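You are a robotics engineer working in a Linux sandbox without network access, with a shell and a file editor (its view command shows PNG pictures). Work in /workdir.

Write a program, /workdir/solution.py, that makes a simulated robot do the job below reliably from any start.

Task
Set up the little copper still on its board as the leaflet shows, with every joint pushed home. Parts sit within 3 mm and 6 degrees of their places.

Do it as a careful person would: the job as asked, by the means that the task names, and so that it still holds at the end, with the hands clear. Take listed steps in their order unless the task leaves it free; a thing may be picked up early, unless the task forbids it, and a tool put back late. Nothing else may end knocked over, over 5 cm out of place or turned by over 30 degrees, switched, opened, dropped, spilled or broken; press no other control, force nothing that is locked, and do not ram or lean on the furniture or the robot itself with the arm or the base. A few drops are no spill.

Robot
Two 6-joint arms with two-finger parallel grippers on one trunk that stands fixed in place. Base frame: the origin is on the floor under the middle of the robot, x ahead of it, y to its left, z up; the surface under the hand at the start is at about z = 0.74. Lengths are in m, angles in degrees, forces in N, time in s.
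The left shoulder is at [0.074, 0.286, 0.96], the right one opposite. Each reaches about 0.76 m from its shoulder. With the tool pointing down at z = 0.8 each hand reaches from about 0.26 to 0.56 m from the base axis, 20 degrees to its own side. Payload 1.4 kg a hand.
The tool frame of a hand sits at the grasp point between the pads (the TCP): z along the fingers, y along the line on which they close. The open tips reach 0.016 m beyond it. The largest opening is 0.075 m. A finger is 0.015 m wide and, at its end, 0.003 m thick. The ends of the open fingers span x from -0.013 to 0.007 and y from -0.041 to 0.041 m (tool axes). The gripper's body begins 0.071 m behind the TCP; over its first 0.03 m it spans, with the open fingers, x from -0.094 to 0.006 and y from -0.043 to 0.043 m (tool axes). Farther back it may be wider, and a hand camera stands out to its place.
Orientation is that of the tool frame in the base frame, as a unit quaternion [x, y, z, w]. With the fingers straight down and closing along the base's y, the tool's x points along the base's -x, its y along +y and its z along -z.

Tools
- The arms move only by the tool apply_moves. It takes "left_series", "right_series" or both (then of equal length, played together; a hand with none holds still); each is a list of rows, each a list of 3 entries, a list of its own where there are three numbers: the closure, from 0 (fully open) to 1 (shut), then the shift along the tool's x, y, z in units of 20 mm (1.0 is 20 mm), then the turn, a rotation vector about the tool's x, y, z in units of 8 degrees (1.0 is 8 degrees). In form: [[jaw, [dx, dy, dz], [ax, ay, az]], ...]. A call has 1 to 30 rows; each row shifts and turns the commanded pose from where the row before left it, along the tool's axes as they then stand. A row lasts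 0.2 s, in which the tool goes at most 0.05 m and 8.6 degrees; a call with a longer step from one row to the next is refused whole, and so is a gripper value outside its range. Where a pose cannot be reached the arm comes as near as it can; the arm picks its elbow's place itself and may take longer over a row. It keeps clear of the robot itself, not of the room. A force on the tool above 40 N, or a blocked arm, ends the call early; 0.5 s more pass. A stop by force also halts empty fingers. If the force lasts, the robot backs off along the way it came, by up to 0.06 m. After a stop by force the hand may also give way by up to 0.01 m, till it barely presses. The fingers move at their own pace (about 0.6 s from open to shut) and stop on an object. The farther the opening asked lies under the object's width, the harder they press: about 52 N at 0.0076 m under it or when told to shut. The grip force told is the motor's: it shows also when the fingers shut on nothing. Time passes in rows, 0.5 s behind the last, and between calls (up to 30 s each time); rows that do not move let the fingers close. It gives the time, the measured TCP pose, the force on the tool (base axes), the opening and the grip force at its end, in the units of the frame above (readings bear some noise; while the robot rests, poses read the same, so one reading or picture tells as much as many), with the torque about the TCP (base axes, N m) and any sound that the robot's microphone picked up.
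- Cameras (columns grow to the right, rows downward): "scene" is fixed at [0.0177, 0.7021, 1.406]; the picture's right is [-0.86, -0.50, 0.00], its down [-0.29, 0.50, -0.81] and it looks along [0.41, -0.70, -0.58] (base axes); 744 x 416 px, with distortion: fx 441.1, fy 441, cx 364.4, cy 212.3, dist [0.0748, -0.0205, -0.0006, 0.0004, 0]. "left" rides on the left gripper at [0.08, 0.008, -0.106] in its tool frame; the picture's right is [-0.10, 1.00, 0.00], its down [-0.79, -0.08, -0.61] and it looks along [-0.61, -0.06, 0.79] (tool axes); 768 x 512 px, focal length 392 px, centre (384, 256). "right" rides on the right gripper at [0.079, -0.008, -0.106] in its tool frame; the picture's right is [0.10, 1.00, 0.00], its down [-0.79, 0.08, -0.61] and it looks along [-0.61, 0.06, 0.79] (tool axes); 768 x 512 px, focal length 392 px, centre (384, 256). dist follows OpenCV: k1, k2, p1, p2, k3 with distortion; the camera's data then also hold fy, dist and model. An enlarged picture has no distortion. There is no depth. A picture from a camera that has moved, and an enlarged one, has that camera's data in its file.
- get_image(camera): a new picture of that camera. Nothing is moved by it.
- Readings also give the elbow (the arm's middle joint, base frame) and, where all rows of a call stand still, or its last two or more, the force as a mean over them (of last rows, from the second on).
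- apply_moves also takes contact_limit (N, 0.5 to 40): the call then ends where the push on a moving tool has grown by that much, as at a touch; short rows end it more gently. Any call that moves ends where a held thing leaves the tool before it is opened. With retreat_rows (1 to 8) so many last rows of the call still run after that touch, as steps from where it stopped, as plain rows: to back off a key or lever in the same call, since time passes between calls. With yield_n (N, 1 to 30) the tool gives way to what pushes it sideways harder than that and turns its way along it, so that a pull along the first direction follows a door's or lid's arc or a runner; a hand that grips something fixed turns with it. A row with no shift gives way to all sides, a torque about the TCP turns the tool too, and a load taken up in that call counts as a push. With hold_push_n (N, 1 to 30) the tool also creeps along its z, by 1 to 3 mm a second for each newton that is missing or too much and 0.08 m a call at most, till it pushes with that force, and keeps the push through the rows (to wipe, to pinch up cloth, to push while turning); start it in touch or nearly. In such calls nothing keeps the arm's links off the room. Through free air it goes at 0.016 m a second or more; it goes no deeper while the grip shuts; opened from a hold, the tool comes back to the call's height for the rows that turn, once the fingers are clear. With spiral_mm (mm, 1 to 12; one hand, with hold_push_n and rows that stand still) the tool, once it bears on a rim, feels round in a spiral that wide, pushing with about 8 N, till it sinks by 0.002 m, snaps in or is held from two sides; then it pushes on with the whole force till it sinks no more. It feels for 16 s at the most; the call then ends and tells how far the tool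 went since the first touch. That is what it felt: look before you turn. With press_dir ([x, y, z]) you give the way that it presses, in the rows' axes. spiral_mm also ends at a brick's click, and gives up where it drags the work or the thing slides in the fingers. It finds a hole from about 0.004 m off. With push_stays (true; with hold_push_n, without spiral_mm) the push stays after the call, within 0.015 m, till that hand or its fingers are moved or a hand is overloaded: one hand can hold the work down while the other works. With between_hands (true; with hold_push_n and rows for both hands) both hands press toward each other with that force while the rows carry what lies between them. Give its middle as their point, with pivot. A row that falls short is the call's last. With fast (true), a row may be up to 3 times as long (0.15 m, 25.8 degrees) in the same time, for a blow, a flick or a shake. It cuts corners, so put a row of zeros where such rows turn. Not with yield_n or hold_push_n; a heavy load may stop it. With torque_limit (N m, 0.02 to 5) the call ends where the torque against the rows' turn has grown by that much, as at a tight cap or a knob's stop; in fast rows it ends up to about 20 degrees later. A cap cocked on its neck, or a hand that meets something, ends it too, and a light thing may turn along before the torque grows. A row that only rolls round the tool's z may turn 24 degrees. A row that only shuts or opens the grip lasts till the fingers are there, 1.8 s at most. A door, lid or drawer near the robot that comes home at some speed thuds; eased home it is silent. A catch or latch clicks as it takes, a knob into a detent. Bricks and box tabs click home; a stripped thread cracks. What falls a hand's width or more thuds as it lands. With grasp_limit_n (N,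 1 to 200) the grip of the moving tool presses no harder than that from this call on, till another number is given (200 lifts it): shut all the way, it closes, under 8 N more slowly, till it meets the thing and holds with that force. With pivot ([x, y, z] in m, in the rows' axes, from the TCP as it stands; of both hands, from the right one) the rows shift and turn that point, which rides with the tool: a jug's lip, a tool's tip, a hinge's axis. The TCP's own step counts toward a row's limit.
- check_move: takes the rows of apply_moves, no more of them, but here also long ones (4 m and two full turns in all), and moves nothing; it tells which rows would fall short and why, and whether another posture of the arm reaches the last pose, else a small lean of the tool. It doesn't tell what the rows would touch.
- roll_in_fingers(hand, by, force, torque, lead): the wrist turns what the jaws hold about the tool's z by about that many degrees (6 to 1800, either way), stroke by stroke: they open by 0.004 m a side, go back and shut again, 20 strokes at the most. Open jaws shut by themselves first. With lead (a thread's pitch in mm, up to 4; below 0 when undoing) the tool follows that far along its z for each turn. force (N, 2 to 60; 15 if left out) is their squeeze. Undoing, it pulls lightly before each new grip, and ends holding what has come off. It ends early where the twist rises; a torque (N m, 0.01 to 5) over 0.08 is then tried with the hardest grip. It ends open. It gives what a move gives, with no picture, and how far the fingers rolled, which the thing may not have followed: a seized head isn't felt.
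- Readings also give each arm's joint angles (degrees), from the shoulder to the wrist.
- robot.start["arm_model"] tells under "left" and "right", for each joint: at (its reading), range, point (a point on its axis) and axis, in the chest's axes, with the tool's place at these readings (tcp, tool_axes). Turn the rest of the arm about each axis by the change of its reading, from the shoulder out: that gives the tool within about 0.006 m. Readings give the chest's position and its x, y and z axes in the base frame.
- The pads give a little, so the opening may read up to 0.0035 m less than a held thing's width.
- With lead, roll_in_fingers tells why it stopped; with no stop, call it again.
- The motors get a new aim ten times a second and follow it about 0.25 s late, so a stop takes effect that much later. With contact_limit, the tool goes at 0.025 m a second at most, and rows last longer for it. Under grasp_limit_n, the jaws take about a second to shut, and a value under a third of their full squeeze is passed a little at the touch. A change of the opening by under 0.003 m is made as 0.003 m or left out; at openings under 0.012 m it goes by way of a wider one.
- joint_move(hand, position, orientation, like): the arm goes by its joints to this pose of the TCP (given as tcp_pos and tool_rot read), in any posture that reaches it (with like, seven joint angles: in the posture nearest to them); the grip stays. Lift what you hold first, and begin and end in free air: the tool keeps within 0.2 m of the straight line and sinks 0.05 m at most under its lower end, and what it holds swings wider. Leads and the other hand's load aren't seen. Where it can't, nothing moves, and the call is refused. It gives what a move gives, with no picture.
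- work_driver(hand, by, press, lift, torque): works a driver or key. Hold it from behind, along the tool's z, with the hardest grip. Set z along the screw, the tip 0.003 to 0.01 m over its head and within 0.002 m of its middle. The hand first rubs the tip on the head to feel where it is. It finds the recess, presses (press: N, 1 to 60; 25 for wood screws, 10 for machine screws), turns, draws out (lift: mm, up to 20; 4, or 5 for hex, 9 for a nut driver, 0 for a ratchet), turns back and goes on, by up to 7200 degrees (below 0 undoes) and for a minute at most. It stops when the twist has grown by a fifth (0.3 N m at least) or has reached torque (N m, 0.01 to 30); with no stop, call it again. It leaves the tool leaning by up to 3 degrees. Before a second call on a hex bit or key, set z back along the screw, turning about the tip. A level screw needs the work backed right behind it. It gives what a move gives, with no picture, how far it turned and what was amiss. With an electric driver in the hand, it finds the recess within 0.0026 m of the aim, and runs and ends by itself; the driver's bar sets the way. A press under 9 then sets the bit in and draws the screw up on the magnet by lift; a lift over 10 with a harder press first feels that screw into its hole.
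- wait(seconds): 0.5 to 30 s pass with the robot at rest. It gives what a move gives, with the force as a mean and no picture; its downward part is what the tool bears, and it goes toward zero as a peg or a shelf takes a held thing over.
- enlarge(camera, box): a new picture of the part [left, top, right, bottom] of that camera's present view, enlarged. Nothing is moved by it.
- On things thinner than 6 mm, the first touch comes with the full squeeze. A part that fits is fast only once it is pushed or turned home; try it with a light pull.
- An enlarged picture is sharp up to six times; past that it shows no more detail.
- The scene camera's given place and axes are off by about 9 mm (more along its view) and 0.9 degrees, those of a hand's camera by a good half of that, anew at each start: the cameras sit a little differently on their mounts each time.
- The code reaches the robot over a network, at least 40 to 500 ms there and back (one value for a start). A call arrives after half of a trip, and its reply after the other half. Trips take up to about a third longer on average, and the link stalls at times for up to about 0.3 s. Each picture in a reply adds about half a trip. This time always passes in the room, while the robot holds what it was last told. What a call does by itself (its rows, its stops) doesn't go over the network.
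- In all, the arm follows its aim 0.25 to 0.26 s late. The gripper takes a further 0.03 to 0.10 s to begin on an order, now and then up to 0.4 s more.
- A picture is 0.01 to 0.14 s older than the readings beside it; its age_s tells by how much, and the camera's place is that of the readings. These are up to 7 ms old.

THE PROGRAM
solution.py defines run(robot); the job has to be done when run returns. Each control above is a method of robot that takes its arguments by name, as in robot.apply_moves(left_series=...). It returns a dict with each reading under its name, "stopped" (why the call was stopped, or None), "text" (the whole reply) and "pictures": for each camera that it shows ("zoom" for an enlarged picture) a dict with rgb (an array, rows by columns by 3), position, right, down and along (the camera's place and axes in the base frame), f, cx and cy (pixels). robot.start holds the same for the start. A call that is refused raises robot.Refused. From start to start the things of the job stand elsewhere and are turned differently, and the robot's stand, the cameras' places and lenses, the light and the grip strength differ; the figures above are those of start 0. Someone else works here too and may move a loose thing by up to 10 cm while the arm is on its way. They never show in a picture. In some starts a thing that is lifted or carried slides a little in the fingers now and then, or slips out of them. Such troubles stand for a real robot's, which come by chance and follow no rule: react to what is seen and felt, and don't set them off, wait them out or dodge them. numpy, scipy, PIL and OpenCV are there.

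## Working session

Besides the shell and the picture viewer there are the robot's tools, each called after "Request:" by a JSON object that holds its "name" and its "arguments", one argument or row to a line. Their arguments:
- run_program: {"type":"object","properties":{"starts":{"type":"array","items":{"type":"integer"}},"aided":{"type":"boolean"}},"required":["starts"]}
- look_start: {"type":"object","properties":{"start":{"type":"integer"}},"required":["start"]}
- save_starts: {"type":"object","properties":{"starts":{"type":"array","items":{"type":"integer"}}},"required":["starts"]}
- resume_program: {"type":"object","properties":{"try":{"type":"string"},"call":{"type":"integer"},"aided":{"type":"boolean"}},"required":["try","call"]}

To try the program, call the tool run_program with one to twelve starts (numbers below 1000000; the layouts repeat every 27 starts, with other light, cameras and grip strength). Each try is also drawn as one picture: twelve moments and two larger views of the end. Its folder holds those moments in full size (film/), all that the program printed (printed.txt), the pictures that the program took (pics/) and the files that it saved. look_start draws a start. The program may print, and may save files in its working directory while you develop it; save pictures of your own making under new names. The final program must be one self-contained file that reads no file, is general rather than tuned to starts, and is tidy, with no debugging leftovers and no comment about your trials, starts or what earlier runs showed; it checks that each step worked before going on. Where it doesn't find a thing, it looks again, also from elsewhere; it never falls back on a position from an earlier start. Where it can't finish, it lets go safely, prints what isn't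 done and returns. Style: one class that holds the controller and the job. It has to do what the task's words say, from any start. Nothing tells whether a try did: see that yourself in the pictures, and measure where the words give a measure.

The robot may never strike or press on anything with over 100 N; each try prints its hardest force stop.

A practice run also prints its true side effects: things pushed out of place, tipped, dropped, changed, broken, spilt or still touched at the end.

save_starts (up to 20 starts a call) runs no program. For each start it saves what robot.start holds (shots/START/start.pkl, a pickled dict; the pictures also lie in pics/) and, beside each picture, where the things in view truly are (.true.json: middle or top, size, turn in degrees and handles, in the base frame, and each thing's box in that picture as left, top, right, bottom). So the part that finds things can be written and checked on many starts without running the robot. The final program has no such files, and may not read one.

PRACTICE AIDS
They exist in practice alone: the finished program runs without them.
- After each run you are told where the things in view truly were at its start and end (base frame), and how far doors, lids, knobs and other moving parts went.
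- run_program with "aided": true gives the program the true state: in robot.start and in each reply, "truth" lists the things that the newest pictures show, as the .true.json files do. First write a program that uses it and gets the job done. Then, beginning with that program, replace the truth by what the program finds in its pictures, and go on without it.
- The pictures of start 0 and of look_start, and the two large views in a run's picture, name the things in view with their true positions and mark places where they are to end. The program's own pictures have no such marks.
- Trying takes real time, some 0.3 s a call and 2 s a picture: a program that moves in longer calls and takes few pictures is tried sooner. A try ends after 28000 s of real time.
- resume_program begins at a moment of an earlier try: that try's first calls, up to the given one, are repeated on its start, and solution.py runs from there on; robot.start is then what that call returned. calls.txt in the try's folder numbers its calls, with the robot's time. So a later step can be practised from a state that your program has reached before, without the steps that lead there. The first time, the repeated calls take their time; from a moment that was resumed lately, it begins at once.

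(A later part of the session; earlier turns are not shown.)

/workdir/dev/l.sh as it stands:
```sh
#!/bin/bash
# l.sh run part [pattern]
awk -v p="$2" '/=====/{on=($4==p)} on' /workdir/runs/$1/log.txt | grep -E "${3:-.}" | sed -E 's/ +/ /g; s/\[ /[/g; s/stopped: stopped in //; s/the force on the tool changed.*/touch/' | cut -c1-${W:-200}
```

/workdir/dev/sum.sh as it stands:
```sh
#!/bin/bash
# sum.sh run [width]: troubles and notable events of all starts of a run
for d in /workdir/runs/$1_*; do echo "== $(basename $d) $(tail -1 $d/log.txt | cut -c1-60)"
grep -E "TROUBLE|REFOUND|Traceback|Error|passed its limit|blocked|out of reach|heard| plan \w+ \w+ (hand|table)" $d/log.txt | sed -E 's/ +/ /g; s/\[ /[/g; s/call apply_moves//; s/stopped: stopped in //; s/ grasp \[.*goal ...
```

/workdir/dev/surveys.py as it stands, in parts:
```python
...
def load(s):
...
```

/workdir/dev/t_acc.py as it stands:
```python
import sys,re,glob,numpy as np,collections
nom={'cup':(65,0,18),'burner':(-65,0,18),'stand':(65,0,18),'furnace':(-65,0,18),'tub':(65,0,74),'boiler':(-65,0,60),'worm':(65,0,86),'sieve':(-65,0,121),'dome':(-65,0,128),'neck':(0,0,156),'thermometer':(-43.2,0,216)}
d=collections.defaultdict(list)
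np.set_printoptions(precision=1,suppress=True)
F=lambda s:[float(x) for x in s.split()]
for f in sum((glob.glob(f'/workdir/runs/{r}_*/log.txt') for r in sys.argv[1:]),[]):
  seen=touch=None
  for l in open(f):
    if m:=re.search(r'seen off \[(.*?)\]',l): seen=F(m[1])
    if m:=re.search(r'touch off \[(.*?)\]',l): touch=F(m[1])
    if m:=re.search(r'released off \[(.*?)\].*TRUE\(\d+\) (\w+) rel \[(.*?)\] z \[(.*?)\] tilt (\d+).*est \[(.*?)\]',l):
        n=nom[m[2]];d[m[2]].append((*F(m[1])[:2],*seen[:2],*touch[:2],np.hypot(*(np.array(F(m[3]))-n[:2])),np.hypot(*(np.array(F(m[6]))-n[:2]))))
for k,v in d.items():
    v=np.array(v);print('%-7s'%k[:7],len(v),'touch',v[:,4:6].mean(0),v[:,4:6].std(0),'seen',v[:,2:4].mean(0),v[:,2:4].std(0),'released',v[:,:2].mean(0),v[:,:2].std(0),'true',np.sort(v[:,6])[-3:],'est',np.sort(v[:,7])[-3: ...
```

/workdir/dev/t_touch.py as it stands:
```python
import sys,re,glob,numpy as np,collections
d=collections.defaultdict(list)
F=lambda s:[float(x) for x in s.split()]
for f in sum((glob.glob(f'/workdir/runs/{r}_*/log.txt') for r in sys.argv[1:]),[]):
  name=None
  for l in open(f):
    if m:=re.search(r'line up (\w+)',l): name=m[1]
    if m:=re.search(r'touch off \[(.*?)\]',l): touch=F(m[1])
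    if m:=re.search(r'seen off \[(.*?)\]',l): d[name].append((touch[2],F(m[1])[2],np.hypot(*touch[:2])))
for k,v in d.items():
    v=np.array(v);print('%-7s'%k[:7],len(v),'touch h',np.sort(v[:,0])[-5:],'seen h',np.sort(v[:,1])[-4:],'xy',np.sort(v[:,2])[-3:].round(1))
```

Request:
{"name": "run_program", "arguments": {
  "starts": [6,15,18,11,16,29,35,39,44,46],
  "aided": true
}}

```text
start 6: the program ran to its end; ended at 1059 s after 738 calls; force stops 0; side effects: none; picture: runs/020_start6/film.png
truly, at the start (base frame, m): still board middle [0.397, 0.16, 0.754], turned -172.0 degrees; spirit burner middle [0.512, 0.47, 0.758], turned 137.0 degrees; iron furnace middle [0.337, 0.345, 0.766], turned 0.0 degrees; copper boiler middle [0.533, 0.334, 0.778], turned -81.0 degrees; herb sieve middle [0.61, 0.517, 0.756], turned 75.0 degrees; copper dome middle [0.483, 0.586, 0.77], turned -57.0 degrees; tasting cup middle [0.507, -0.362, 0.761], turned -134.0 degrees; tub stand middle [0.613, 0.069, 0.772], turned -50.0 degrees; cooling tub middle [0.551, -0.059, 0.778], turned -87.0 degrees; copper worm middle [0.322, -0.175, 0.781], turned -55.0 degrees; swan neck middle [0.494, -0.182, 0.782], turned 175.0 degrees; thermometer middle [0.741, -0.068, 0.752], turned -163.0 degrees; thermometer holder middle [0.38, -0.275, 0.749], turned -90.0 degrees; pipe holder middle [0.494, -0.182, 0.759], turned 175.0 degrees
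truly, at the end (base frame, m): still board middle [0.397, 0.16, 0.754], turned -172.0 degrees; spirit burner middle [0.461, 0.169, 0.775], turned 95.0 degrees; iron furnace middle [0.461, 0.17, 0.784], turned -28.0 degrees; copper boiler middle [0.462, 0.169, 0.838], turned -101.0 degrees; copper dome middle [0.462, 0.169, 0.898], turned -114.0 degrees; tasting cup middle [0.333, 0.152, 0.779], turned -63.0 degrees; tub stand middle [0.333, 0.152, 0.79], turned 8.0 degrees; cooling tub middle [0.332, 0.152, 0.852], turned -58.0 degrees; copper worm middle [0.333, 0.152, 0.867], turned -21.0 degrees; swan neck middle [0.397, 0.161, 0.932], turned -172.0 degrees; thermometer middle [0.44, 0.167, 0.968], turned -144.0 degrees
The still is set up.
advance the fingers met something on their way to the thermometer

start 15: the program ran to its end; ended at 996 s after 707 calls; force stops 0; side effects: none; picture: runs/020_start15/film.png
truly, at the start (base frame, m): still board middle [0.475, 0.03, 0.754], turned -90.0 degrees; spirit burner middle [0.501, 0.444, 0.758], turned -22.0 degrees; iron furnace middle [0.396, 0.305, 0.766], turned -14.0 degrees; copper boiler middle [0.556, 0.231, 0.778], turned 180.0 degrees; herb sieve middle [0.37, 0.455, 0.756], turned -171.0 degrees; copper dome middle [0.523, 0.538, 0.77], turned 0.0 degrees; tasting cup middle [0.316, -0.25, 0.761], turned -102.0 degrees; tub stand middle [0.315, 0.15, 0.772], turned -96.0 degrees; cooling tub middle [0.607, -0.075, 0.778], turned 164.0 degrees; copper worm middle [0.478, -0.344, 0.781], turned 39.0 degrees; swan neck middle [0.462, -0.253, 0.782], turned -171.0 degrees; thermometer middle [0.333, -0.052, 0.752], turned -136.0 degrees; pipe holder middle [0.463, -0.253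, 0.759], turned -171.0 degrees; thermometer holder middle [0.38, -0.375, 0.749], turned -90.0 degrees
truly, at the end (base frame, m): still board middle [0.475, 0.03, 0.754], turned -90.0 degrees; spirit burner middle [0.476, 0.095, 0.775], turned -69.0 degrees; iron furnace middle [0.476, 0.094, 0.784], turned -40.0 degrees; copper boiler middle [0.477, 0.095, 0.838], turned 161.0 degrees; copper dome middle [0.477, 0.096, 0.898], turned -54.0 degrees; tasting cup middle [0.474, -0.035, 0.779], turned -78.0 degrees; tub stand middle [0.476, -0.035, 0.79], turned -90.0 degrees; cooling tub middle [0.476, -0.034, 0.852], turned 176.0 degrees; copper worm middle [0.475, -0.035, 0.867], turned 77.0 degrees; swan neck middle [0.476, 0.03, 0.932], turned -91.0 degrees; thermometer middle [0.477, 0.073, 0.968], turned -117.0 degrees; thermometer holder middle [0.38, -0.375, 0.749], turned -90.0 degrees
The still is set up.

start 18: the program ran to its end; ended at 1088 s after 754 calls; force stops 0; side effects: none; picture: runs/020_start18/film.png
truly, at the start (base frame, m): still board middle [0.427, -0.093, 0.754], turned -92.0 degrees; spirit burner middle [0.43, 0.215, 0.758], turned -72.0 degrees; iron furnace middle [0.305, 0.149, 0.766], turned -118.0 degrees; copper boiler middle [0.367, 0.417, 0.778], turned -60.0 degrees; herb sieve middle [0.586, 0.188, 0.756], turned -103.0 degrees; copper dome middle [0.426, 0.12, 0.77], turned -93.0 degrees; tasting cup middle [0.605, -0.473, 0.761], turned -94.0 degrees; tub stand middle [0.463, -0.411, 0.772], turned -46.0 degrees; cooling tub middle [0.581, 0.04, 0.778], turned -79.0 degrees; copper worm middle [0.561, -0.257, 0.781], turned -29.0 degrees; swan neck middle [0.384, -0.279, 0.782], turned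 177.0 degrees; thermometer middle [0.532, -0.531, 0.752], turned -58.0 degrees; pipe holder middle [0.385, -0.279, 0.759], turned 177.0 degrees; thermometer holder middle [0.33, -0.475, 0.749], turned -90.0 degrees
truly, at the end (base frame, m): still board middle [0.427, -0.093, 0.754], turned -92.0 degrees; spirit burner middle [0.428, -0.028, 0.775], turned -102.0 degrees; iron furnace middle [0.429, -0.029, 0.784], turned -143.0 degrees; copper boiler middle [0.43, -0.029, 0.838], turned -123.0 degrees; copper dome middle [0.431, -0.029, 0.898], turned -110.0 degrees; tasting cup middle [0.425, -0.158, 0.779], turned -54.0 degrees; tub stand middle [0.425, -0.159, 0.79], turned 89.0 degrees; cooling tub middle [0.426, -0.16, 0.852], turned -106.0 degrees; copper worm middle [0.425, -0.159, 0.867], turned -12.0 degrees; swan neck middle [0.428, -0.094, 0.932], turned -92.0 degrees; thermometer middle [0.43, -0.05, 0.968], turned 6.0 degrees; thermometer holder middle [0.33, -0.475, 0.749], turned -90.0 degrees
The still is set up.

start 11: the program ran to its end; ended at 1405 s after 934 calls; force stops 0; side effects: none; picture: runs/020_start11/film.png
truly, at the start (base frame, m): still board middle [0.361, -0.036, 0.754], turned 83.0 degrees; spirit burner middle [0.379, 0.149, 0.758], turned -17.0 degrees; iron furnace middle [0.455, 0.377, 0.766], turned -164.0 degrees; copper boiler middle [0.569, 0.137, 0.778], turned -93.0 degrees; herb sieve middle [0.519, 0.251, 0.756], turned 22.0 degrees; copper dome middle [0.534, -0.116, 0.77], turned 38.0 degrees; tasting cup middle [0.532, -0.529, 0.761], turned 60.0 degrees; tub stand middle [0.278, -0.251, 0.772], turned -17.0 degrees; cooling tub middle [0.505, -0.236, 0.778], turned 164.0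 degrees; copper worm middle [0.613, -0.571, 0.781], turned -44.0 degrees; swan neck middle [0.495, -0.405, 0.782], turned -169.0 degrees; thermometer middle [0.265, -0.333, 0.752], turned 25.0 degrees; pipe holder middle [0.495, -0.405, 0.759], turned -169.0 degrees; thermometer holder middle [0.33, -0.525, 0.749], turned -90.0 degrees; leaflet middle [0.728, -0.181, 0.873], turned -95.0 degrees
truly, at the end (base frame, m): still board middle [0.361, -0.037, 0.754], turned 83.0 degrees; spirit burner middle [0.353, -0.101, 0.775], turned -51.0 degrees; iron furnace middle [0.352, -0.101, 0.784], turned 134.0 degrees; copper boiler middle [0.353, -0.1, 0.838], turned -133.0 degrees; copper dome middle [0.353, -0.101, 0.898], turned 48.0 degrees; tasting cup middle [0.369, 0.028, 0.779], turned 128.0 degrees; tub stand middle [0.369, 0.028, 0.79], turned 83.0 degrees; cooling tub middle [0.37, 0.029, 0.852], turned -160.0 degrees; copper worm middle [0.37, 0.029, 0.867], turned 26.0 degrees; swan neck middle [0.362, -0.036, 0.932], turned 83.0 degrees; thermometer middle [0.356, -0.079, 0.968], turned 48.0 degrees; thermometer holder middle [0.33, -0.525, 0.749], turned -90.0 degrees
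The still is set up.
advance the dome is not where it was; put_down the left hand did not get to its place; put_down the left hand did not get to its place; put_down the left hand did not get to its place

start 16: the program ran to its end; ended at 1204 s after 817 calls; force stops 0; side effects: none; picture: runs/020_start16/film.png
truly, at the start (base frame, m): still board middle [0.475, -0.034, 0.754], turned -8.0 degrees; spirit burner middle [0.413, 0.186, 0.758], turned -138.0 degrees; iron furnace middle [0.394, 0.382, 0.766], turned 166.0 degrees; copper boiler middle [0.563, 0.319, 0.778], turned -126.0 degrees; herb sieve middle [0.543, 0.467, 0.756], turned -116.0 degrees; copper dome middle [0.564, 0.121, 0.77], turned -43.0 degrees; tasting cup middle [0.33, -0.308, 0.761], turned 168.0 degrees; tub stand middle [0.684, 0.006, 0.772], turned -79.0 degrees; cooling tub middle [0.515, -0.476, 0.778], turned 95.0 degrees; copper worm middle [0.363, -0.198, 0.781], turned -37.0 degrees; swan neck middle [0.636, -0.294, 0.782], turned 146.0 degrees; thermometer middle [0.505, -0.344, 0.752], turned -133.0 degrees; thermometer holder middle [0.43, -0.425, 0.749], turned -90.0 degrees; pipe holder middle [0.637, -0.295, 0.759], turned 146.0 degrees
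truly, at the end (base frame, m): still board middle [0.476, -0.034, 0.754], turned -8.0 degrees; spirit burner middle [0.411, -0.025, 0.775], turned -164.0 degrees; iron furnace middle [0.411, -0.024, 0.784], turned 107.0 degrees; copper boiler middle [0.411, -0.025, 0.838], turned -172.0 degrees; copper dome middle [0.412, -0.026, 0.898], turned -63.0 degrees; tasting cup middle [0.54, -0.043, 0.779], turned -164.0 degrees; tub stand middle [0.541, -0.043, 0.79], turned 172.0 degrees; cooling tub middle [0.541, -0.043, 0.852], turned 133.0 degrees; copper worm middle [0.542, -0.043, 0.867], turned -31.0 degrees; swan neck middle [0.477, -0.034, 0.932], turned -7.0 degrees; thermometer middle [0.434, -0.028, 0.968], turned -96.0 degrees; thermometer holder middle [0.43, -0.425, 0.749], turned -90.0 degrees
The still is set up.

start 29: the program ran to its end; ended at 1104 s after 714 calls; force stops 0; side effects: none; picture: runs/020_start29/film.png
truly, at the start (base frame, m): still board middle [0.429, -0.044, 0.754], turned 26.0 degrees; spirit burner middle [0.191, 0.384, 0.758], turned 124.0 degrees; iron furnace middle [0.251, 0.216, 0.766], turned 37.0 degrees; copper boiler middle [0.418, 0.151, 0.778], turned -85.0 degrees; herb sieve middle [0.413, 0.44, 0.756], turned -144.0 degrees; copper dome middle [0.434, 0.329, 0.77], turned 86.0 degrees; tasting cup middle [0.341, -0.503, 0.761], turned -117.0 degrees; tub stand middle [0.312, -0.232, 0.772], turned -157.0 degrees; cooling tub middle [0.533, -0.266, 0.778], turned -39.0 degrees; copper worm middle [0.201, -0.502, 0.781], turned 132.0 degrees; swan neck middle [0.501, -0.411, 0.782], turned 146.0 degrees; thermometer middle [0.206, -0.407, 0.752], turned -35.0 degrees; thermometer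 holder middle [0.28, -0.475, 0.749], turned -90.0 degrees; pipe holder middle [0.501, -0.412, 0.759], turned 146.0 degrees
truly, at the end (base frame, m): still board middle [0.429, -0.044, 0.754], turned 26.0 degrees; spirit burner middle [0.371, -0.072, 0.775], turned -53.0 degrees; iron furnace middle [0.369, -0.072, 0.784], turned 4.0 degrees; copper boiler middle [0.37, -0.072, 0.838], turned -111.0 degrees; copper dome middle [0.371, -0.072, 0.898], turned 35.0 degrees; tasting cup middle [0.488, -0.016, 0.779], turned -43.0 degrees; tub stand middle [0.488, -0.015, 0.79], turned -154.0 degrees; cooling tub middle [0.488, -0.016, 0.852], turned -13.0 degrees; copper worm middle [0.488, -0.015, 0.867], turned -145.0 degrees; swan neck middle [0.43, -0.043, 0.932], turned 26.0 degrees; thermometer middle [0.391, -0.062, 0.968], turned -63.0 degrees; thermometer holder middle [0.28, -0.475, 0.749], turned -90.0 degrees
The still is set up.

start 35: the program ran to its end; ended at 1358 s after 775 calls; force stops 0; side effects: none; picture: runs/020_start35/film.png
truly, at the start (base frame, m): still board middle [0.336, 0.055, 0.754], turned 167.0 degrees; spirit burner middle [0.299, 0.493, 0.758], turned -52.0 degrees; iron furnace middle [0.325, 0.289, 0.766], turned -62.0 degrees; copper boiler middle [0.609, 0.305, 0.778], turned -140.0 degrees; herb sieve middle [0.458, 0.413, 0.756], turned -49.0 degrees; copper dome middle [0.536, -0.072, 0.77], turned 170.0 degrees; tasting cup middle [0.367, -0.439, 0.761], turned 99.0 degrees; tub stand middle [0.231, -0.207, 0.772], turned 172.0 degrees; cooling tub middle [0.643, -0.366, 0.778], turned -109.0 degrees; copper worm middle [0.188, -0.391, 0.781], turned -82.0 degrees; swan neck middle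 [0.462, -0.27, 0.782], turned -161.0 degrees; thermometer middle [0.362, -0.095, 0.752], turned -104.0 degrees; pipe holder middle [0.462, -0.27, 0.759], turned -161.0 degrees; thermometer holder middle [0.28, -0.425, 0.749], turned -90.0 degrees; leaflet middle [0.715, -0.047, 0.873], turned -88.0 degrees; white cachaca bottle middle [0.745, -0.52, 0.877], turned -90.0 degrees
truly, at the end (base frame, m): still board middle [0.336, 0.055, 0.754], turned 167.0 degrees; spirit burner middle [0.399, 0.039, 0.775], turned -131.0 degrees; iron furnace middle [0.398, 0.04, 0.784], turned -96.0 degrees; copper boiler middle [0.399, 0.04, 0.838], turned 180.0 degrees; copper dome middle [0.399, 0.039, 0.898], turned -172.0 degrees; tasting cup middle [0.273, 0.07, 0.779], turned -176.0 degrees; tub stand middle [0.272, 0.07, 0.79], turned 167.0 degrees; cooling tub middle [0.273, 0.07, 0.852], turned -43.0 degrees; copper worm middle [0.273, 0.07, 0.867], turned 122.0 degrees; swan neck middle [0.336, 0.055, 0.932], turned 166.0 degrees; thermometer middle [0.378, 0.045, 0.968], turned -87.0 degrees; thermometer holder middle [0.28, -0.425, 0.749], turned -90.0 degrees
The still is set up.

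start 39: the program ran to its end; ended at 1110 s after 769 calls; force stops 0; side effects: none; picture: runs/020_start39/film.png
truly, at the start (base frame, m): still board middle [0.518, -0.049, 0.754], turned 1.0 degrees; spirit burner middle [0.74, 0.385, 0.758], turned 133.0 degrees; iron furnace middle [0.31, 0.161, 0.766], turned -163.0 degrees; copper boiler middle [0.565, 0.295, 0.778], turned -63.0 degrees; herb sieve middle [0.437, 0.134, 0.756], turned 174.0 degrees; copper dome middle [0.371, 0.355, 0.77], turned -118.0 degrees; tasting cup middle [0.476, -0.353, 0.761], turned -79.0 degrees; tub stand middle [0.664, -0.237, 0.772], turned 159.0 degrees; cooling tub middle [0.536, 0.09, 0.778], turned -146.0 degrees; copper worm middle [0.305, -0.305, 0.781], turned -102.0 degrees; swan neck middle [0.473, -0.276, 0.782], turned -172.0 degrees; thermometer middle [0.318, -0.02, 0.752], turned 177.0 degrees; thermometer holder middle [0.38, -0.375, 0.749], turned -90.0 degrees; pipe holder middle [0.473, -0.275, 0.759], turned -172.0 degrees
truly, at the end (base frame, m): still board middle [0.518, -0.05, 0.754], turned 1.0 degrees; spirit burner middle [0.454, -0.051, 0.775], turned 85.0 degrees; iron furnace middle [0.453, -0.052, 0.784], turned 170.0 degrees; copper boiler middle [0.454, -0.052, 0.838], turned -105.0 degrees; copper dome middle [0.455, -0.052, 0.898], turned -169.0 degrees; tasting cup middle [0.583, -0.048, 0.779], turned -42.0 degrees; tub stand middle [0.583, -0.048, 0.79], turned -179.0 degrees; cooling tub middle [0.584, -0.049, 0.852], turned -161.0 degrees; copper worm middle [0.584, -0.049, 0.867], turned -71.0 degrees; swan neck middle [0.521, -0.05, 0.932], turned 1.0 degrees; thermometer middle [0.477, -0.051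, 0.968], turned 158.0 degrees; thermometer holder middle [0.38, -0.375, 0.749], turned -90.0 degrees
The still is set up.

start 44: the program ran to its end; ended at 1149 s after 743 calls; force stops 0; side effects: none; picture: runs/020_start44/film.png
truly, at the start (base frame, m): still board middle [0.471, -0.004, 0.754], turned 79.0 degrees; spirit burner middle [0.267, -0.02, 0.758], turned -140.0 degrees; iron furnace middle [0.335, -0.265, 0.766], turned 114.0 degrees; copper boiler middle [0.436, 0.362, 0.778], turned -98.0 degrees; herb sieve middle [0.326, 0.255, 0.756], turned -91.0 degrees; copper dome middle [0.412, 0.232, 0.77], turned -173.0 degrees; tasting cup middle [0.503, -0.2, 0.761], turned -69.0 degrees; tub stand middle [0.53, -0.552, 0.772], turned 51.0 degrees; cooling tub middle [0.522, -0.338, 0.778], turned -160.0 degrees; copper worm middle [0.377, -0.621, 0.781], turned 130.0 degrees; swan neck middle [0.328, -0.493, 0.782], turned -177.0 degrees; thermometer middle [0.172, -0.502, 0.752], turned 169.0 degrees; pipe holder middle [0.329, -0.493, 0.759], turned -177.0 degrees; leaflet middle [0.691, -0.236, 0.873], turned -88.0 degrees; thermometer holder middle [0.28, -0.575, 0.749], turned -90.0 degrees
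truly, at the end (base frame, m): still board middle [0.471, -0.004, 0.754], turned 79.0 degrees; spirit burner middle [0.458, -0.067, 0.775], turned -164.0 degrees; iron furnace middle [0.459, -0.068, 0.784], turned 133.0 degrees; copper boiler middle [0.46, -0.068, 0.838], turned -152.0 degrees; copper dome middle [0.46, -0.067, 0.898], turned 154.0 degrees; tasting cup middle [0.483, 0.061, 0.779], turned -43.0 degrees; tub stand middle [0.484, 0.06, 0.79], turned 79.0 degrees; cooling tub middle [0.484, 0.061, 0.852], turned -107.0 degrees; copper worm middle [0.485, 0.061, 0.867], turned -144.0 degrees; swan neck middle [0.472, -0.002, 0.932], turned 79.0 degrees; thermometer middle [0.464, -0.044, 0.968], turned 167.0 degrees; thermometer holder middle [0.28, -0.575, 0.749], turned -90.0 degrees; pipe holder middle [0.329, -0.493, 0.759], turned -177.0 degrees
The still is set up.

start 46: the program ran to its end; ended at 1328 s after 871 calls; force stops 0; side effects: none; picture: runs/020_start46/film.png
truly, at the start (base frame, m): still board middle [0.398, -0.067, 0.754], turned 43.0 degrees; spirit burner middle [0.433, 0.454, 0.758], turned 60.0 degrees; iron furnace middle [0.3, 0.299, 0.766], turned -178.0 degrees; copper boiler middle [0.289, 0.157, 0.778], turned -153.0 degrees; herb sieve middle [0.512, 0.169, 0.756], turned 18.0 degrees; copper dome middle [0.495, 0.328, 0.77], turned -8.0 degrees; tasting cup middle [0.59, -0.398, 0.761], turned 72.0 degrees; tub stand middle [0.27, -0.265, 0.772], turned -177.0 degrees; cooling tub middle [0.69, -0.325, 0.778], turned 39.0 degrees; copper worm middle [0.519, -0.308, 0.781], turned 141.0 degrees; swan neck middle [0.343, -0.406, 0.782], turned 179.0 degrees; thermometer middle [0.359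, -0.252, 0.752], turned -29.0 degrees; pipe holder middle [0.344, -0.406, 0.759], turned 179.0 degrees; thermometer holder middle [0.33, -0.475, 0.749], turned -90.0 degrees
truly, at the end (base frame, m): still board middle [0.398, -0.067, 0.754], turned 43.0 degrees; spirit burner middle [0.351, -0.111, 0.775], turned -16.0 degrees; iron furnace middle [0.351, -0.11, 0.784], turned 105.0 degrees; copper boiler middle [0.351, -0.111, 0.838], turned 178.0 degrees; copper dome middle [0.351, -0.111, 0.898], turned -69.0 degrees; tasting cup middle [0.447, -0.022, 0.779], turned 121.0 degrees; tub stand middle [0.446, -0.022, 0.79], turned -137.0 degrees; cooling tub middle [0.446, -0.021, 0.852], turned 77.0 degrees; copper worm middle [0.446, -0.022, 0.867], turned -176.0 degrees; swan neck middle [0.399, -0.066, 0.932], turned 43.0 degrees; thermometer middle [0.368, -0.096, 0.968], turned -7.0 degrees; thermometer holder middle [0.33, -0.475, 0.749], turned -90.0 degrees; pipe holder middle [0.344, -0.405, 0.759], turned 179.0 degrees
The still is set up.
advance the stand is not where it was; advance the furnace slipped out of the left hand; put_down the right hand did not get to its place; put_down no free way for the right hand; put_down the right hand did not get to its place; put_down the right hand did not get to its place; put_down no free way for the right hand
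```

```bash
cd /workdir/dev; python3 t_acc.py 020 | cut -c1-8,60-200; python3 t_touch.py 020; ./sum.sh 020 170 12
```

```text
cup     0.6] released [-0.1  0.2] [0.5 0.3] true [1.  1.1 1.3] est [0.7 0.9 0.9]
burner  2 0.8] released [ 0.  -0.1] [0.5 0.4] true [1.3 1.4 1.4] est [0.8 0.8 0.8]
stand   0.6] released [0.3 0.1] [0.4 0.2] true [1.1 1.2 1.3] est [0.6 0.8 0.9]
furnace 7 0.9] released [-0.3 -0.1] [0.4 0.7] true [1.4 1.6 1.7] est [1.  1.1 1.1]
tub     8 0.8] released [-0.1  0.3] [0.4 0.5] true [1.3 1.4 2.1] est [1.2 1.2 1.5]
boiler  8] released [ 0.6 -0.1] [0.5 0.6] true [1.9 2.  2.1] est [1.4 1.6 1.9]
worm    7 0.8] released [0.4 0.1] [0.2 0.3] true [1.2 1.6 2. ] est [1.5 2.1 2.4]
sieve   8] released [0.2 0.2] [0.5 0.5] true [1.3 1.6 1.9] est [1.5 1.8 2.3]
dome    0.8] released [ 0.5 -0.2] [0.3 0.4] true [1.9 2.2 2.4] est [1.6 2.5 2.6]
neck    2 0.9] released [0.2 0. ] [0.4 0.2] true [2.2 2.2 2.2] est [1.5 1.9 2.3]
thermom 0.8] released [0.2 0.1] [0.2 0.3] true [2.  2.2 2.7] est [2.1 2.5 3.1]
cup     10 touch h [0.05 0.07 0.44 0.45 0.56] seen h [0.99 1.16 1.42 1.79] xy [1.1 1.2 1.3]
burner  10 touch h [-0.26 -0.22 -0.17  0.29  1.06] seen h [0.62 0.81 1.47 1.93] xy [1.2 1.4 1.8]
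stand   10 touch h [-0.11 -0.07  0.01  0.16  0.35] seen h [0.37 0.66 1.6  1.75] xy [1.  1.1 1.2]
furnace 10 touch h [-0.58 -0.51 -0.28  0.56  1.05] seen h [0.44 0.58 0.72 1.02] xy [1.7 2.  2.2]
tub     10 touch h [-0.01 -0.    0.03  0.19  0.42] seen h [1.07 1.26 1.31 1.55] xy [1.3 1.6 1.6]
boiler  10 touch h [0.11 0.19 0.24 0.28 0.46] seen h [0.8  0.81 1.07 1.62] xy [1.1 1.4 2. ]
worm    11 touch h [-0.37 -0.35 -0.17 -0.05  9.28] seen h [0.19 0.36 0.39 3.1 ] xy [1.3 1.8 2.2]
sieve   11 touch h [-0.23 -0.13 -0.02  0.26  0.41] seen h [0.7  1.63 1.85 3.95] xy [1.3 1.6 1.9]
dome    12 touch h [0.01 0.01 0.06 0.35 7.59] seen h [0.79 1.09 1.72 7.38] xy [1.6 2.  3.3]
neck    10 touch h [-0.15 -0.05  0.32  0.52  0.9 ] seen h [0.82 1.57 1.65 1.69] xy [1.4 1.5 2.5]
thermom 10 touch h [-0.17 -0.11 -0.06 -0.06  0.15] seen h [0.43 0.69 0.72 2.68] xy [1.1 1.4 1.8]
== 020_start11 [934 1405s] end; real 1330 s, cpu 246 s
[612 901s] plan neck right hand cost 8.60 goal [0.42 -0. 0.94] lean 32
[627 944s] plan neck right hand cost 8.28 goal [0.47 0.03 0.91] lean 29
[688 1031s] TROUBLE advance the dome is not where it was
[691 1046s]  {} stopped: | left hand : row 25 (row 25: joint 6 at its end (1 is at the shoulder); short by 0.011 m and 0.0 degrees)
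[692 1047s]  {} stopped: | left hand : row 1 (row 1: joint 6 at its end (1 is at the shoulder); short by 0.017 m and 0.0 degrees)
[693 1048s]  {'contact_limit': np.float64(15.0)} stopped: | left hand : row 2 (row 2: joint 6 at its end (1 is at the shoulder); short by 0.012 m and 0.0 degrees)
[694 1049s]  {'contact_limit': np.float64(15.0)} stopped: | left hand : row 2 (row 2: joint 6 at its end (1 is at the shoulder); short by 0.013 m and 0.0 degrees)
[695 1050s]  {'contact_limit': np.float64(15.0)} stopped: | left hand : row 2 (row 2: joint 6 at its end (1 is at the shoulder); short by 0.013 m and 0.0 degrees)
[696 1051s]  {'contact_limit': np.float64(15.0)} stopped: | left hand : row 2 (row 2: joint 6 at its end (1 is at the shoulder); short by 0.013 m and 0.0 degrees)
[697 1052s]  {'contact_limit': np.float64(15.0)} stopped: | left hand : row 2 (row 2: joint 6 at its end (1 is at the shoulder); short by 0.012 m and 0.0 degrees)
[697 1052s] TROUBLE put_down the left hand did not get to its place
[698 1053s]  {} stopped: | left hand : row 4 (row 4: joint 6 at its end (1 is at the shoulder); short by 0.013 m and 0.0 degrees)
== 020_start15 [707 996s] end; real 1030 s, cpu 165 s
== 020_start16 [817 1204s] end; real 1171 s, cpu 197 s
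[50 92s] plan stand left table cost 5.85 goal [0.46 -0.26 0.74] lean 0
[68 150s] plan stand left table cost 4.52 goal [0.3 0.16 0.74] lean 0
[662 953s] plan neck right hand cost 6.50 goal [0.35 0.09 0.87] lean 48
[679 1000s] plan neck right hand cost 6.25 goal [0.33 -0.08 0.83] lean 24
== 020_start18 [754 1088s] end; real 1080 s, cpu 175 s
== 020_start29 [714 1104s] end; real 1124 s, cpu 192 s
[564 837s] plan neck right hand cost 7.08 goal [0.33 0.17 0.9 ] lean 31
[577 880s] plan neck right hand cost 6.09 goal [0.35 0.15 0.82] lean 20
== 020_start35 [775 1358s] end; real 1256 s, cpu 239 s
[374 656s] REFOUND block [282.48 -427.42 739.79] lean 0 TRUE(374) block rel [-53.41 480.29] z [0. 18.] tilt 0 yaw -90.0 est [-55.65 481.55] lean 0.0
[396 691s] REFOUND thermometer [364.24 -96.34 739.96] lean 0 TRUE(396) thermometer rel [-59.08 140.31] z [0. 24.] tilt 0 yaw -104.0 est [-60.77 140.65] lean 0.0
[417 762s] REFOUND worm [189.63 -393.51 739.88] lean 0 TRUE(417) worm rel [43.88 467.86] z [0. 82.] tilt 0 yaw -82.0 est [39.91 469.97] lean 0.0
== 020_start39 [769 1110s] end; real 1120 s, cpu 186 s
[605 849s] plan neck right hand cost 6.56 goal [0.44 0.25 0.89] lean 49
[618 896s] plan neck right hand cost 5.69 goal [0.35 -0.05 0.79] lean 25
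== 020_start44 [743 1149s] end; real 1150 s, cpu 207 s
[188 315s] REFOUND dome [416.16 232.51 739.97] lean 0 TRUE(188) dome rel [220.41 102.95] z [0. 61.] tilt 0 yaw -173.0 est [221.12 105.75] lean 0.0
[209 353s] REFOUND boiler [496.16 376.33 739.97] lean 0 TRUE(209) boiler rel [376.26 55.82] z [0. 76.] tilt 0 yaw -98.0 est [378.6 57.14] lean 0.0
== 020_start46 [871 1328s] end; real 1301 s, cpu 296 s
[169 278s] TROUBLE advance the stand is not where it was
[192 319s] REFOUND stand [278.41 -331.21 739.79] lean 0 TRUE(192) stand rel [-271.66 -102.17] z [0. 64.] tilt 0 yaw 180.0 est [-273.49 -101.69] lean 0.0
[263 429s] TROUBLE advance the furnace slipped out of the left hand
[287 465s] REFOUND furnace [382.41 242.88 739.96] lean 0 TRUE(287) furnace rel [196.74 241.77] z [0. 52.] tilt 0 yaw 154.0 est [197.3 243.45] lean 0.0
[692 1006s]  {} stopped: | right hand : row 6 (row 6: joint 6 at its end (1 is at the shoulder); short by 0.017 m and 1.0 degrees)
[693 1007s]  {'contact_limit': np.float64(15.0)} stopped: | right hand : row 2 (row 2: joint 6 at its end (1 is at the shoulder); short by 0.012 m and 0.0 degrees)
[694 1008s]  {'contact_limit': np.float64(15.0)} stopped: | right hand : row 2 (row 2: joint 6 at its end (1 is at the shoulder); short by 0.013 m and 0.0 degrees)
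[695 1009s]  {'contact_limit': np.float64(15.0)} stopped: | right hand : row 2 (row 2: joint 6 at its end (1 is at the shoulder); short by 0.012 m and 0.0 degrees)
[696 1010s]  {'contact_limit': np.float64(15.0)} stopped: | right hand : row 2 (row 2: joint 6 at its end (1 is at the shoulder); short by 0.012 m and 1.0 degrees)
[697 1010s]  {'contact_limit': np.float64(15.0)} stopped: | right hand : row 2 (row 2: joint 6 at its end (1 is at the shoulder); short by 0.012 m and 1.0 degrees)
[697 1010s] TROUBLE put_down the right hand did not get to its place
[697 1010s] TROUBLE put_down no free way for the right hand
== 020_start6 [738 1059s] end; real 1041 s, cpu 169 s
[660 957s] TROUBLE advance the fingers met something on their way to the thermometer
```

```bash
cd /workdir/dev; python3 t_acc.py 020 | cut -c1-130; W=230 ./l.sh 020_start11 dome | tail -5;  grep -n "=====" ../runs/020_start11/log.txt | tail -4; awk '/^\[6[0-9][0-9] |^\[7[0-3][0-9] /' ../runs/020_start11/log.txt | grep -vE "surprise|sag|call apply" | cut -c1-220 | sed -E 's/ +/ /g' | head -70
```

```text
cup     10 touch [-0.3 -0.2] [0.8 0.4] seen [0.3 0.5] [0.9 0.6] released [-0.1  0.2] [0.5 0.3] true [1.  1.1 1.3] est [0.7 0.9 0.9
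burner  10 touch [ 0.1 -0.2] [0.8 0.7] seen [ 0.  -0.4] [1.2 0.8] released [ 0.  -0.1] [0.5 0.4] true [1.3 1.4 1.4] est [0.8 0.8 0
stand   10 touch [-0.   0.1] [0.5 0.5] seen [0.5 0. ] [0.5 0.6] released [0.3 0.1] [0.4 0.2] true [1.1 1.2 1.3] est [0.6 0.8 0.9]
furnace 10 touch [-0.6 -0.2] [0.6 1.1] seen [-0.6 -0. ] [0.7 0.9] released [-0.3 -0.1] [0.4 0.7] true [1.4 1.6 1.7] est [1.  1.1 1
tub     10 touch [-0.4  0.2] [0.7 0.6] seen [-0.4  0.6] [0.8 0.8] released [-0.1  0.3] [0.4 0.5] true [1.3 1.4 2.1] est [1.2 1.2 1
boiler  10 touch [0.2 0.2] [0.6 0.8] seen [0.5 0.1] [0.7 0.8] released [ 0.6 -0.1] [0.5 0.6] true [1.9 2.  2.1] est [1.4 1.6 1.9]
worm    10 touch [ 0.1 -0.2] [0.9 0.8] seen [ 0.4 -0. ] [0.7 0.8] released [0.4 0.1] [0.2 0.3] true [1.2 1.6 2. ] est [1.5 2.1 2.4
sieve   10 touch [0.2 0.4] [0.8 0.7] seen [0.2 0.3] [0.8 0.8] released [0.2 0.2] [0.5 0.5] true [1.3 1.6 1.9] est [1.5 1.8 2.3]
dome    11 touch [0.3 0.2] [0.6 0.9] seen [ 0.9 -0.1] [0.6 0.8] released [ 0.5 -0.2] [0.3 0.4] true [1.9 2.2 2.4] est [1.6 2.5 2.6
neck    10 touch [ 0.1 -0.2] [1.  0.7] seen [ 0.4 -0.2] [1.2 0.9] released [0.2 0. ] [0.4 0.2] true [2.2 2.2 2.2] est [1.5 1.9 2.3
thermom 10 touch [ 0.1 -0.2] [0.6 0.7] seen [0.2 0.1] [0.8 0.8] released [0.2 0.1] [0.2 0.3] true [2.  2.2 2.7] est [2.1 2.5 3.1]
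[612 901s] look 71 ['left', 'right'] boar:327/0.90 stan:582/0.86 bloc:104/0.75 ther:133/0.63 pipe:275/0.92 tub:1226/0.80 worm:230/0.72 boil:919/0.82 dome:3817/0.78 neck:474/0.97
[612 901s] left surprise [-0.14 -0.08 0.08] [0.09 -0.01 -0.06] F [0.7 1.2 -0.3] w 0.0
[612 901s] right surprise [-0.5 0.7 -0.2] [0.08 -0.02 0.03] F [-0.4 -1. -0.9] w 31.7
[612 901s] on seat dome len 3814 0.78@-0.2 0.79@-0.2 0.33@2.7 0.22@9.2 [0.62 -0.66 -0.2 0.05 -0.13 0.06]
[612 901s] released off [0.62 -0.66 -0.2 ] [0.05 -0.13 0.03] TRUE(612) dome rel [-64.5 0.14] z [128. 189.] tilt 0 yaw 47.0 est [-64.7 -0.26] lean 0.1
311:[481 731s] ===== sieve (resume at call 481)
360:[551 820s] ===== dome (resume at call 551)
403:[612 901s] ===== neck (resume at call 612)
611:[872 1306s] ===== thermometer (resume at call 872)
[600 894s] pressed [ 1.2 0.1 13. ] [ 0. -0.5 -1. 0. 0. 0. ]
[606 896s] look 70 ['left', 'right'] boar:307/0.87 stan:527/0.86 bloc:104/0.75 ther:133/0.63 pipe:285/0.93 tub:1305/0.79 worm:248/0.67 boil:1267/0.82 dome:3185/0.83 neck:486/0.99
[606 896s] grip change [ 0.15 -0.11 -0.06] [ 0.08 0.15 -0.01] sd [0.08 0.07 0.12] [0.36 0.14 1.21] TRUE(606) dome rel [-64.5 0.14] z [129. 190.] tilt 0 yaw 47.0 est [-64.2 -0.27] lean 0.0
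[606 896s] seen off [ 1.53 -1.99 0.79] [ 0.18 0.02 -0.3 ]
[612 901s] look 71 ['left', 'right'] boar:327/0.90 stan:582/0.86 bloc:104/0.75 ther:133/0.63 pipe:275/0.92 tub:1226/0.80 worm:230/0.72 boil:919/0.82 dome:3817/0.78 neck:474/0.97
[612 901s] on seat dome len 3814 0.78@-0.2 0.79@-0.2 0.33@2.7 0.22@9.2 [ 0.62 -0.66 -0.2 0.05 -0.13 0.06]
[612 901s] released off [ 0.62 -0.66 -0.2 ] [ 0.05 -0.13 0.03] TRUE(612) dome rel [-64.5 0.14] z [128. 189.] tilt 0 yaw 47.0 est [-64.7 -0.26] lean 0.1
[612 901s] ===== neck (resume at call 612)
[612 901s] plan neck right hand cost 8.60 grasp [ 0. 0. 46.] w 12 pad [-3. -0. 6.] tilt 18 q [ -7. 52. 72. 50. 107. -15.] -> [ 36. 24. 76. 66. 94. 102.] goal [ 0.42 -0. 0.94] lean 32
[616 931s] look 72 ['right'] pipe:562/0.96 neck:717/0.70
[619 934s] look 73 ['right'] pipe:584/0.96 neck:776/0.86
[625 942s] gripped neck width 10.9 of 12.0 [ 0.35 -0.22 0.81 0.85 -2.89 -1.61]
[627 944s] look 74 ['right'] pipe:335/0.82 neck:384/0.69
[627 944s] grip change [ 0.62 -0.09 0.67] [-0.03 0.34 -0.31] sd [0.74 0.68 0.67] [0.8 1.54 0.27] TRUE(627) neck rel [-350.91 -178.09] z [ 40. 114.] tilt 1 yaw -169.0 est [-350.96 -181.69] lean 0.8
[627 944s] on the pads [-3. -0. 6.] -> [-2.39 -0.12 7.37]
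[627 944s] plan neck right hand cost 8.28 grasp [ 0. 0. 46.] w 12 pad [-2.39 -0.12 7.37] tilt 18 q [ -7. 49. 68. 57. 107. -15.] -> [ 34. 42. 52. 73. 89. 100.] goal [0.47 0.03 0.91] lean 29
[627 944s] way neck low_way 66 heights [ 41 48 34 29 25 25 36 92 170]
[630 954s] look 75 ['right'] boar:568/0.91 stan:34/1.00 bloc:77/0.98 pipe:54/1.00 tub:725/0.94 worm:539/0.70 furn:339/0.55 boil:319/0.75 dome:739/0.73 neck:393/0.79
[630 954s] grip change [-0.02 -0.08 0.2 ] [0.04 0.06 0.07] sd [0.49 0.57 0.66] [0.7 0.98 0.22] TRUE(630) neck rel [ 70.76 -84. ] z [165. 240.] tilt 27 yaw 118.0 est [ 72.48 -84.2 ] lean 28.6
[633 964s] look 76 ['left'] stan:56/0.97 ther:31/0.42 pipe:220/0.94 tub:1079/0.79 worm:411/0.68 furn:162/0.57 boil:276/0.68 dome:309/0.46 neck:352/0.90
[636 968s] look 77 ['left'] ther:37/0.47 pipe:225/0.90 tub:1034/0.79 worm:429/0.66 boil:125/0.64 dome:169/0.49 neck:380/0.88
[642 976s] gripped neck width 11.0 of 12.0 [-0.39 0.22 -0.04 2.16 0.14 -1.38]
[645 979s] look 78 ['left'] pipe:189/0.91 tub:914/0.79 worm:431/0.64 boil:28/0.57 dome:106/0.50 neck:301/0.88
[645 979s] grip change [-0.86 0.04 -0.36] [-0.02 0.01 0.24] sd [0.97 0.5 1.24] [0.6 0.7 0.38] TRUE(645) neck rel [ 71.64 -82.89] z [165. 241.] tilt 27 yaw 118.0 est [ 68.83 -86.23] lean 27.3
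[645 979s] plan neck left seat cost 3.46 grasp [46. 0. 38.96] w 12 pad [-4.1 0.05 9.04] tilt 74 q [ 46. 8. 143. -46. 114. -61.] -> [ 38. -3. 136. -11. 67. -58.] goal [ 0.36 -0.04 0.9 ] lean 0
[646 985s] way neck low_way 41 heights [169 158 147 137 131 142 172 183 192]
[657 1002s] look 79 ['right', 'left'] boar:111/0.99 stan:69/0.81 ther:293/0.61 pipe:869/0.96 tub:2742/0.84 worm:1649/0.79 boil:650/0.72 dome:1884/0.73 neck:2245/0.81
[657 1002s] grip change [ 2.33 0.62 -3.89] [-0.05 0.84 0.49] sd [0.22 0.12 0.26] [0.13 0.14 0.11] TRUE(657) neck rel [5.96 0.73] z [192. 267.] tilt 1 yaw 83.0 est [5.29 0.97] lean 1.1
[657 1002s] line up neck h 36 miss [-0.03 -5.36 -0.9 ] [-0.7 0.82 -0.35]
[664 1007s] look 80 ['right', 'left'] boar:79/0.99 stan:69/0.79 ther:280/0.62 pipe:939/0.96 tub:2677/0.83 worm:1620/0.80 boil:669/0.70 dome:1944/0.74 neck:2263/0.80
[664 1007s] grip change [-0.01 0.01 -0.23] [-0.01 0.01 0.01] sd [0.2 0.1 0.23] [0.12 0.12 0.1 ] TRUE(664) neck rel [-0.12 0.99] z [192. 266.] tilt 0 yaw 82.0 est [-0.38 0.8 ] lean 0.2
[664 1007s] line up neck h 36 miss [ 0.75 0.76 -0.84] [0.16 0.11 0.12]
[675 1018s] look 81 ['right', 'left'] boar:123/0.99 stan:70/0.82 ther:149/0.78 pipe:885/0.97 tub:2460/0.82 worm:1598/0.75 boil:466/0.73 dome:1388/0.80 neck:2369/0.80
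[675 1018s] grip change [ 0.03 -0.02 0.03] [ 0.02 -0.04 -0. ] sd [0.2 0.1 0.22] [0.11 0.12 0.1 ] TRUE(675) neck rel [0.87 1.11] z [171. 245.] tilt 1 yaw 82.0 est [0.39 0.64] lean 0.2
[675 1018s] line up neck h 16 miss [1.06 0.04 0.5 ] [ 0.11 -0.2 0.19]
[679 1026s] touch off [ 0.75 -2.34 0.93] [-0.54 -0.41 -0.15] [-0.2 0.9 0.3]
[682 1029s] pressed [-1.7 0.7 2.9] [ 2.1 -1.5 -0.1 -0.3 -0.48 -0.14]
[688 1031s] look 82 ['right', 'left'] boar:95/0.92 stan:70/0.74 ther:22/0.91 pipe:569/0.86 tub:2454/0.82 worm:1480/0.13 boil:331/0.47 dome:1318/0.40 neck:1859/0.80
[688 1031s] grip change [ 0.11 -0.24 -0.11] [ 0.27 -0.04 -0.14] sd [0.36 0.15 0.25] [0.16 0.14 0.13] TRUE(688) neck rel [-2.61 -3.34] z [157. 232.] tilt 1 yaw 82.0 est [-2.83 -3.51] lean 0.9
[688 1031s] on seat dome len 1341 0.42@1.1 0.78@1.7 0.44@3.0 0.17@9.3 [ 0.09 -0.24 1.66 4.01 2.1 -0.65]
[688 1031s] TROUBLE advance the dome is not where it was
[690 1039s] way neck low_way 119 heights [192 159 91 40 29 29 30 22 35]
[697 1052s] TROUBLE put_down the left hand did not get to its place
[697 1052s] way neck low_way 14 heights [28 21 24 25 27 30 31 33 35]
[703 1060s] TROUBLE put_down the left hand did not get to its place
[703 1060s] way neck low_way 49 heights [33 30 30 30 30 30 29 30 35]
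[709 1068s] TROUBLE put_down the left hand did not get to its place
[709 1068s] way neck low_way 16 heights [30 30 28 27 26 25 25 25 34]
[711 1071s] look 83 ['left'] boar:351/0.88 stan:211/0.74 pipe:40/0.49 tub:35/0.42 neck:305/0.82
[711 1071s] grip change [-0.12 0.05 0.49] [ 0.08 0.32 -0.05] sd [0.5 0.21 0.61] [0.25 0.36 0.25] TRUE(711) neck rel [248.99 -91.34] z [ 36. 110.] tilt 1 yaw 82.0 est [250.05 -89.31] lean 1.0
[711 1071s] way neck low_way 3 heights [36 36 36 36 35 35 35 35 34]
[716 1080s] look 84 ['left'] boar:294/0.97 stan:148/0.59 pipe:144/0.60 tub:173/0.53 boil:42/0.76 neck:573/0.01
[720 1089s] look 85 ['left'] boar:476/0.86 stan:436/0.79 pipe:96/0.77 tub:564/0.66 worm:212/0.49
[723 1093s] look 86 ['left'] boar:92/0.96
[726 1097s] look 87 ['left'] boar:152/0.83 stan:147/0.95 tub:611/0.77 worm:49/0.43
[726 1097s] finds 0.68(88) 0.67(88) 0.67(88) 0.67(88) 0.66(88) 0.66(88) 0.46(87) 0.46(91) 0.45(88) 0.44(97) 0.44(79) 0.44(94)
[730 1104s] look 88 ['left'] boar:137/0.97
[734 1108s] look 89 ['left'] boar:231/0.89 stan:403/0.84 tub:415/0.70 worm:119/0.72 cup:54/0.35
[738 1112s] look 90 ['left'] boar:231/0.98 stan:255/0.93 tub:949/0.77 worm:251/0.56 furn:83/0.45
[738 1112s] examined neck 0.72/5398 picture 91 [460.48 206.16 746.35] lean 88 [0.46 0.2 0.75] 90
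[738 1112s] finds 0.72(88) 0.72(88) 0.72(88) 0.72(88) 0.72(88) 0.72(88) 0.40(89) 0.40(89) 0.40(92) 0.34(89) 0.32(83) 0.24(80)
[738 1112s] REFOUND neck [496.91 206.81 745.25] lean 88 TRUE(738) neck rel [251.51 -70.88] z [-1. 14.] tilt 90 yaw 91.0 est [253.6 -69.35] lean 88.3
[738 1112s] plan dome right seat cost 1.09 grasp [ 0. 0. 55.] w 21 pad [-3. 0. 12.] tilt 7 q [31. 21. 87. 64. 85. -1.] -> [34. 22. 87. 65. 90. 1.] goal [ 0.35 -0.1 0.87] lean 0
```

```bash
cd /workdir/dev; cat tape.py; python3 - <<'E'
import pickle
for r,a,b,h in (('020_start11',689,698,'left'),('020_start46',690,698,'right')):
    tape,start,_=pickle.load(open(f'/workdir/runs/{r}/tape.pkl','rb'))
    print([ (j['range']) for j in (start['arm_model'][h]['joints'] if isinstance(start['arm_model'][h],dict) and 'joints' in start['arm_model'][h] else [])] or start['arm_model'][h])
    for k in range(a,b):
        c,arg,rep=tape[k-1]
        print(k,c,rep.get(h+'_joint angles'),rep.get(h+'_tcp_pos'))
E
```

```text
from common import *
run,hand,a,b=sys.argv[1],sys.argv[2],int(sys.argv[3]),int(sys.argv[4])
T=pickle.load(open(f'../runs/{run}/tape.pkl','rb'))[0]
for i in range(a,b+1):
    c,arg,r=T[i-1]
    if c in('get_image','enlarge'): continue
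    tr=[t for t in r.get('truth') or [] if len(sys.argv)>5 and sys.argv[5] in t['name'] and 'holder' not in t['name']]
    print(i,c[:5],arg.get('contact_limit',''),'p',np.array(r[hand+'_tcp_pos'])*1000,'q',np.delete(r[hand+'_joint angles'],2)[1:4],'F',np.array(r[hand+'_contact_force']),'w %.1f'%(r[hand+'_gripper_width']*1000),(r['stopped'] or '')[38:120].replace('the force on the tool changed','dF'),[(t['centre'],t['tilt']) for t in tr][:1] or '')
{'at': [50.31, 29.64, 0.0, 71.51, 78.66, 90.11, 50.16], 'range': [[-148.0, 173.0], [-88.0, 118.0], [0.0, 0.0], [2.0, 175.0], [-88.0, 88.0], [2.0, 178.0], [-118.0, 118.0]], 'point': [[0.06, 0.3, -0.0409], [0.0728, 0.2846, 0.0], [0.0728, 0.2846, 0.0], [0.1561, 0.1841, 0.2295], [0.317, -0.0098, 0.241], [0.3424, -0.0404, 0.1671], [0.3173, -0.01, 0.1317]], 'axis': [[0.0, 0.0, -1.0], [0.7696, 0.6386, 0.0], [0.0, 0.0, 0.0], [0.7696, 0.6386, 0.0], [0.7696, 0.6386, 0.0], [0.6386, -0.7696, 0.0033], [-0.0036, 0.0013, 1.0]], 'slides': [False, False, False, False, False, False, False], 'tcp': [0.2738, -0.0101, 0.0005], 'tool_axes': [[-1.0, 0.0027, -0.0036], [0.0027, 1.0, -0.0013], [0.0036, -0.0013, -1.0]]}
689 apply_moves [39.1, -3.2, 0.0, 130.1, -4.0, 67.0, -57.3] [0.3718, 0.0069, 0.9735]
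690 apply_moves [39.0, -3.2, 0.0, 130.1, -4.0, 66.9, -57.3] [0.3721, 0.0069, 0.9737]
691 apply_moves [-10.1, 26.3, 0.0, 131.9, 8.3, 32.7, -117.4] [0.4246, 0.2445, 0.805]
692 apply_moves [-10.5, 26.3, 0.0, 132.0, 8.9, 32.7, -118.1] [0.4234, 0.2467, 0.8044]
693 apply_moves [-11.0, 26.0, 0.0, 133.1, 7.6, 32.7, -117.7] [0.4207, 0.2494, 0.8029]
694 apply_moves [-11.4, 25.5, 0.0, 133.6, 7.5, 32.8, -117.3] [0.4189, 0.2515, 0.8037]
695 apply_moves [-12.2, 25.5, 0.0, 133.6, 8.4, 32.7, -118.4] [0.4173, 0.2554, 0.8036]
696 apply_moves [-12.6, 24.6, 0.0, 134.5, 8.0, 32.9, -118.0] [0.415, 0.258, 0.8051]
697 apply_moves [-13.0, 24.3, 0.0, 135.1, 7.7, 32.9, -117.6] [0.4133, 0.2603, 0.8048]
{'at': [2.67, 16.86, 0.0, 89.58, 73.44, 89.82, 2.61], 'range': [[-148.0, 173.0], [-88.0, 118.0], [0.0, 0.0], [2.0, 175.0], [-88.0, 88.0], [2.0, 178.0], [-118.0, 118.0]], 'point': [[0.06, -0.3, -0.0409], [0.08, -0.299, 0.0], [0.08, -0.299, 0.0], [0.1565, -0.2955, 0.2526], [0.4082, -0.2837, 0.2408], [0.4478, -0.2819, 0.1669], [0.4084, -0.2837, 0.1315]], 'axis': [[0.0, 0.0, 1.0], [-0.0466, 0.9989, 0.0], [0.0, 0.0, 0.0], [-0.0466, 0.9989, 0.0], [-0.0466, 0.9989, 0.0], [-0.9989, -0.0466, -0.002], [0.0018, 0.0032, -1.0]], 'slides': [False, False, False, False, False, False, False], 'tcp': [0.3646, -0.2833, 0.0005], 'tool_axes': [[-1.0, -0.001, -0.0018], [-0.001, 1.0, 0.0032], [0.0018, 0.0032, -1.0]]}
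690 apply_moves [-48.1, 45.2, 0.0, 102.6, 80.3, 63.1, 110.2] [0.3084, -0.4091, 0.8236]
691 get_image None None
692 apply_moves [-38.1, 44.8, 0.0, 99.9, 79.7, 56.1, 118.0] [0.3564, -0.3733, 0.8318]
693 apply_moves [-37.4, 45.5, 0.0, 99.0, 80.0, 55.4, 117.9] [0.3605, -0.3706, 0.8311]
694 apply_moves [-36.9, 45.6, 0.0, 99.2, 79.6, 54.8, 117.8] [0.3623, -0.3673, 0.831]
695 apply_moves [-36.1, 46.0, 0.0, 98.6, 79.7, 54.4, 118.1] [0.3659, -0.3643, 0.8306]
696 apply_moves [-35.7, 46.5, 0.0, 98.0, 79.9, 53.9, 118.0] [0.3688, -0.3624, 0.8304]
697 apply_moves [-35.1, 47.2, 0.0, 97.5, 80.1, 53.2, 117.9] [0.3723, -0.3596, 0.829]
```

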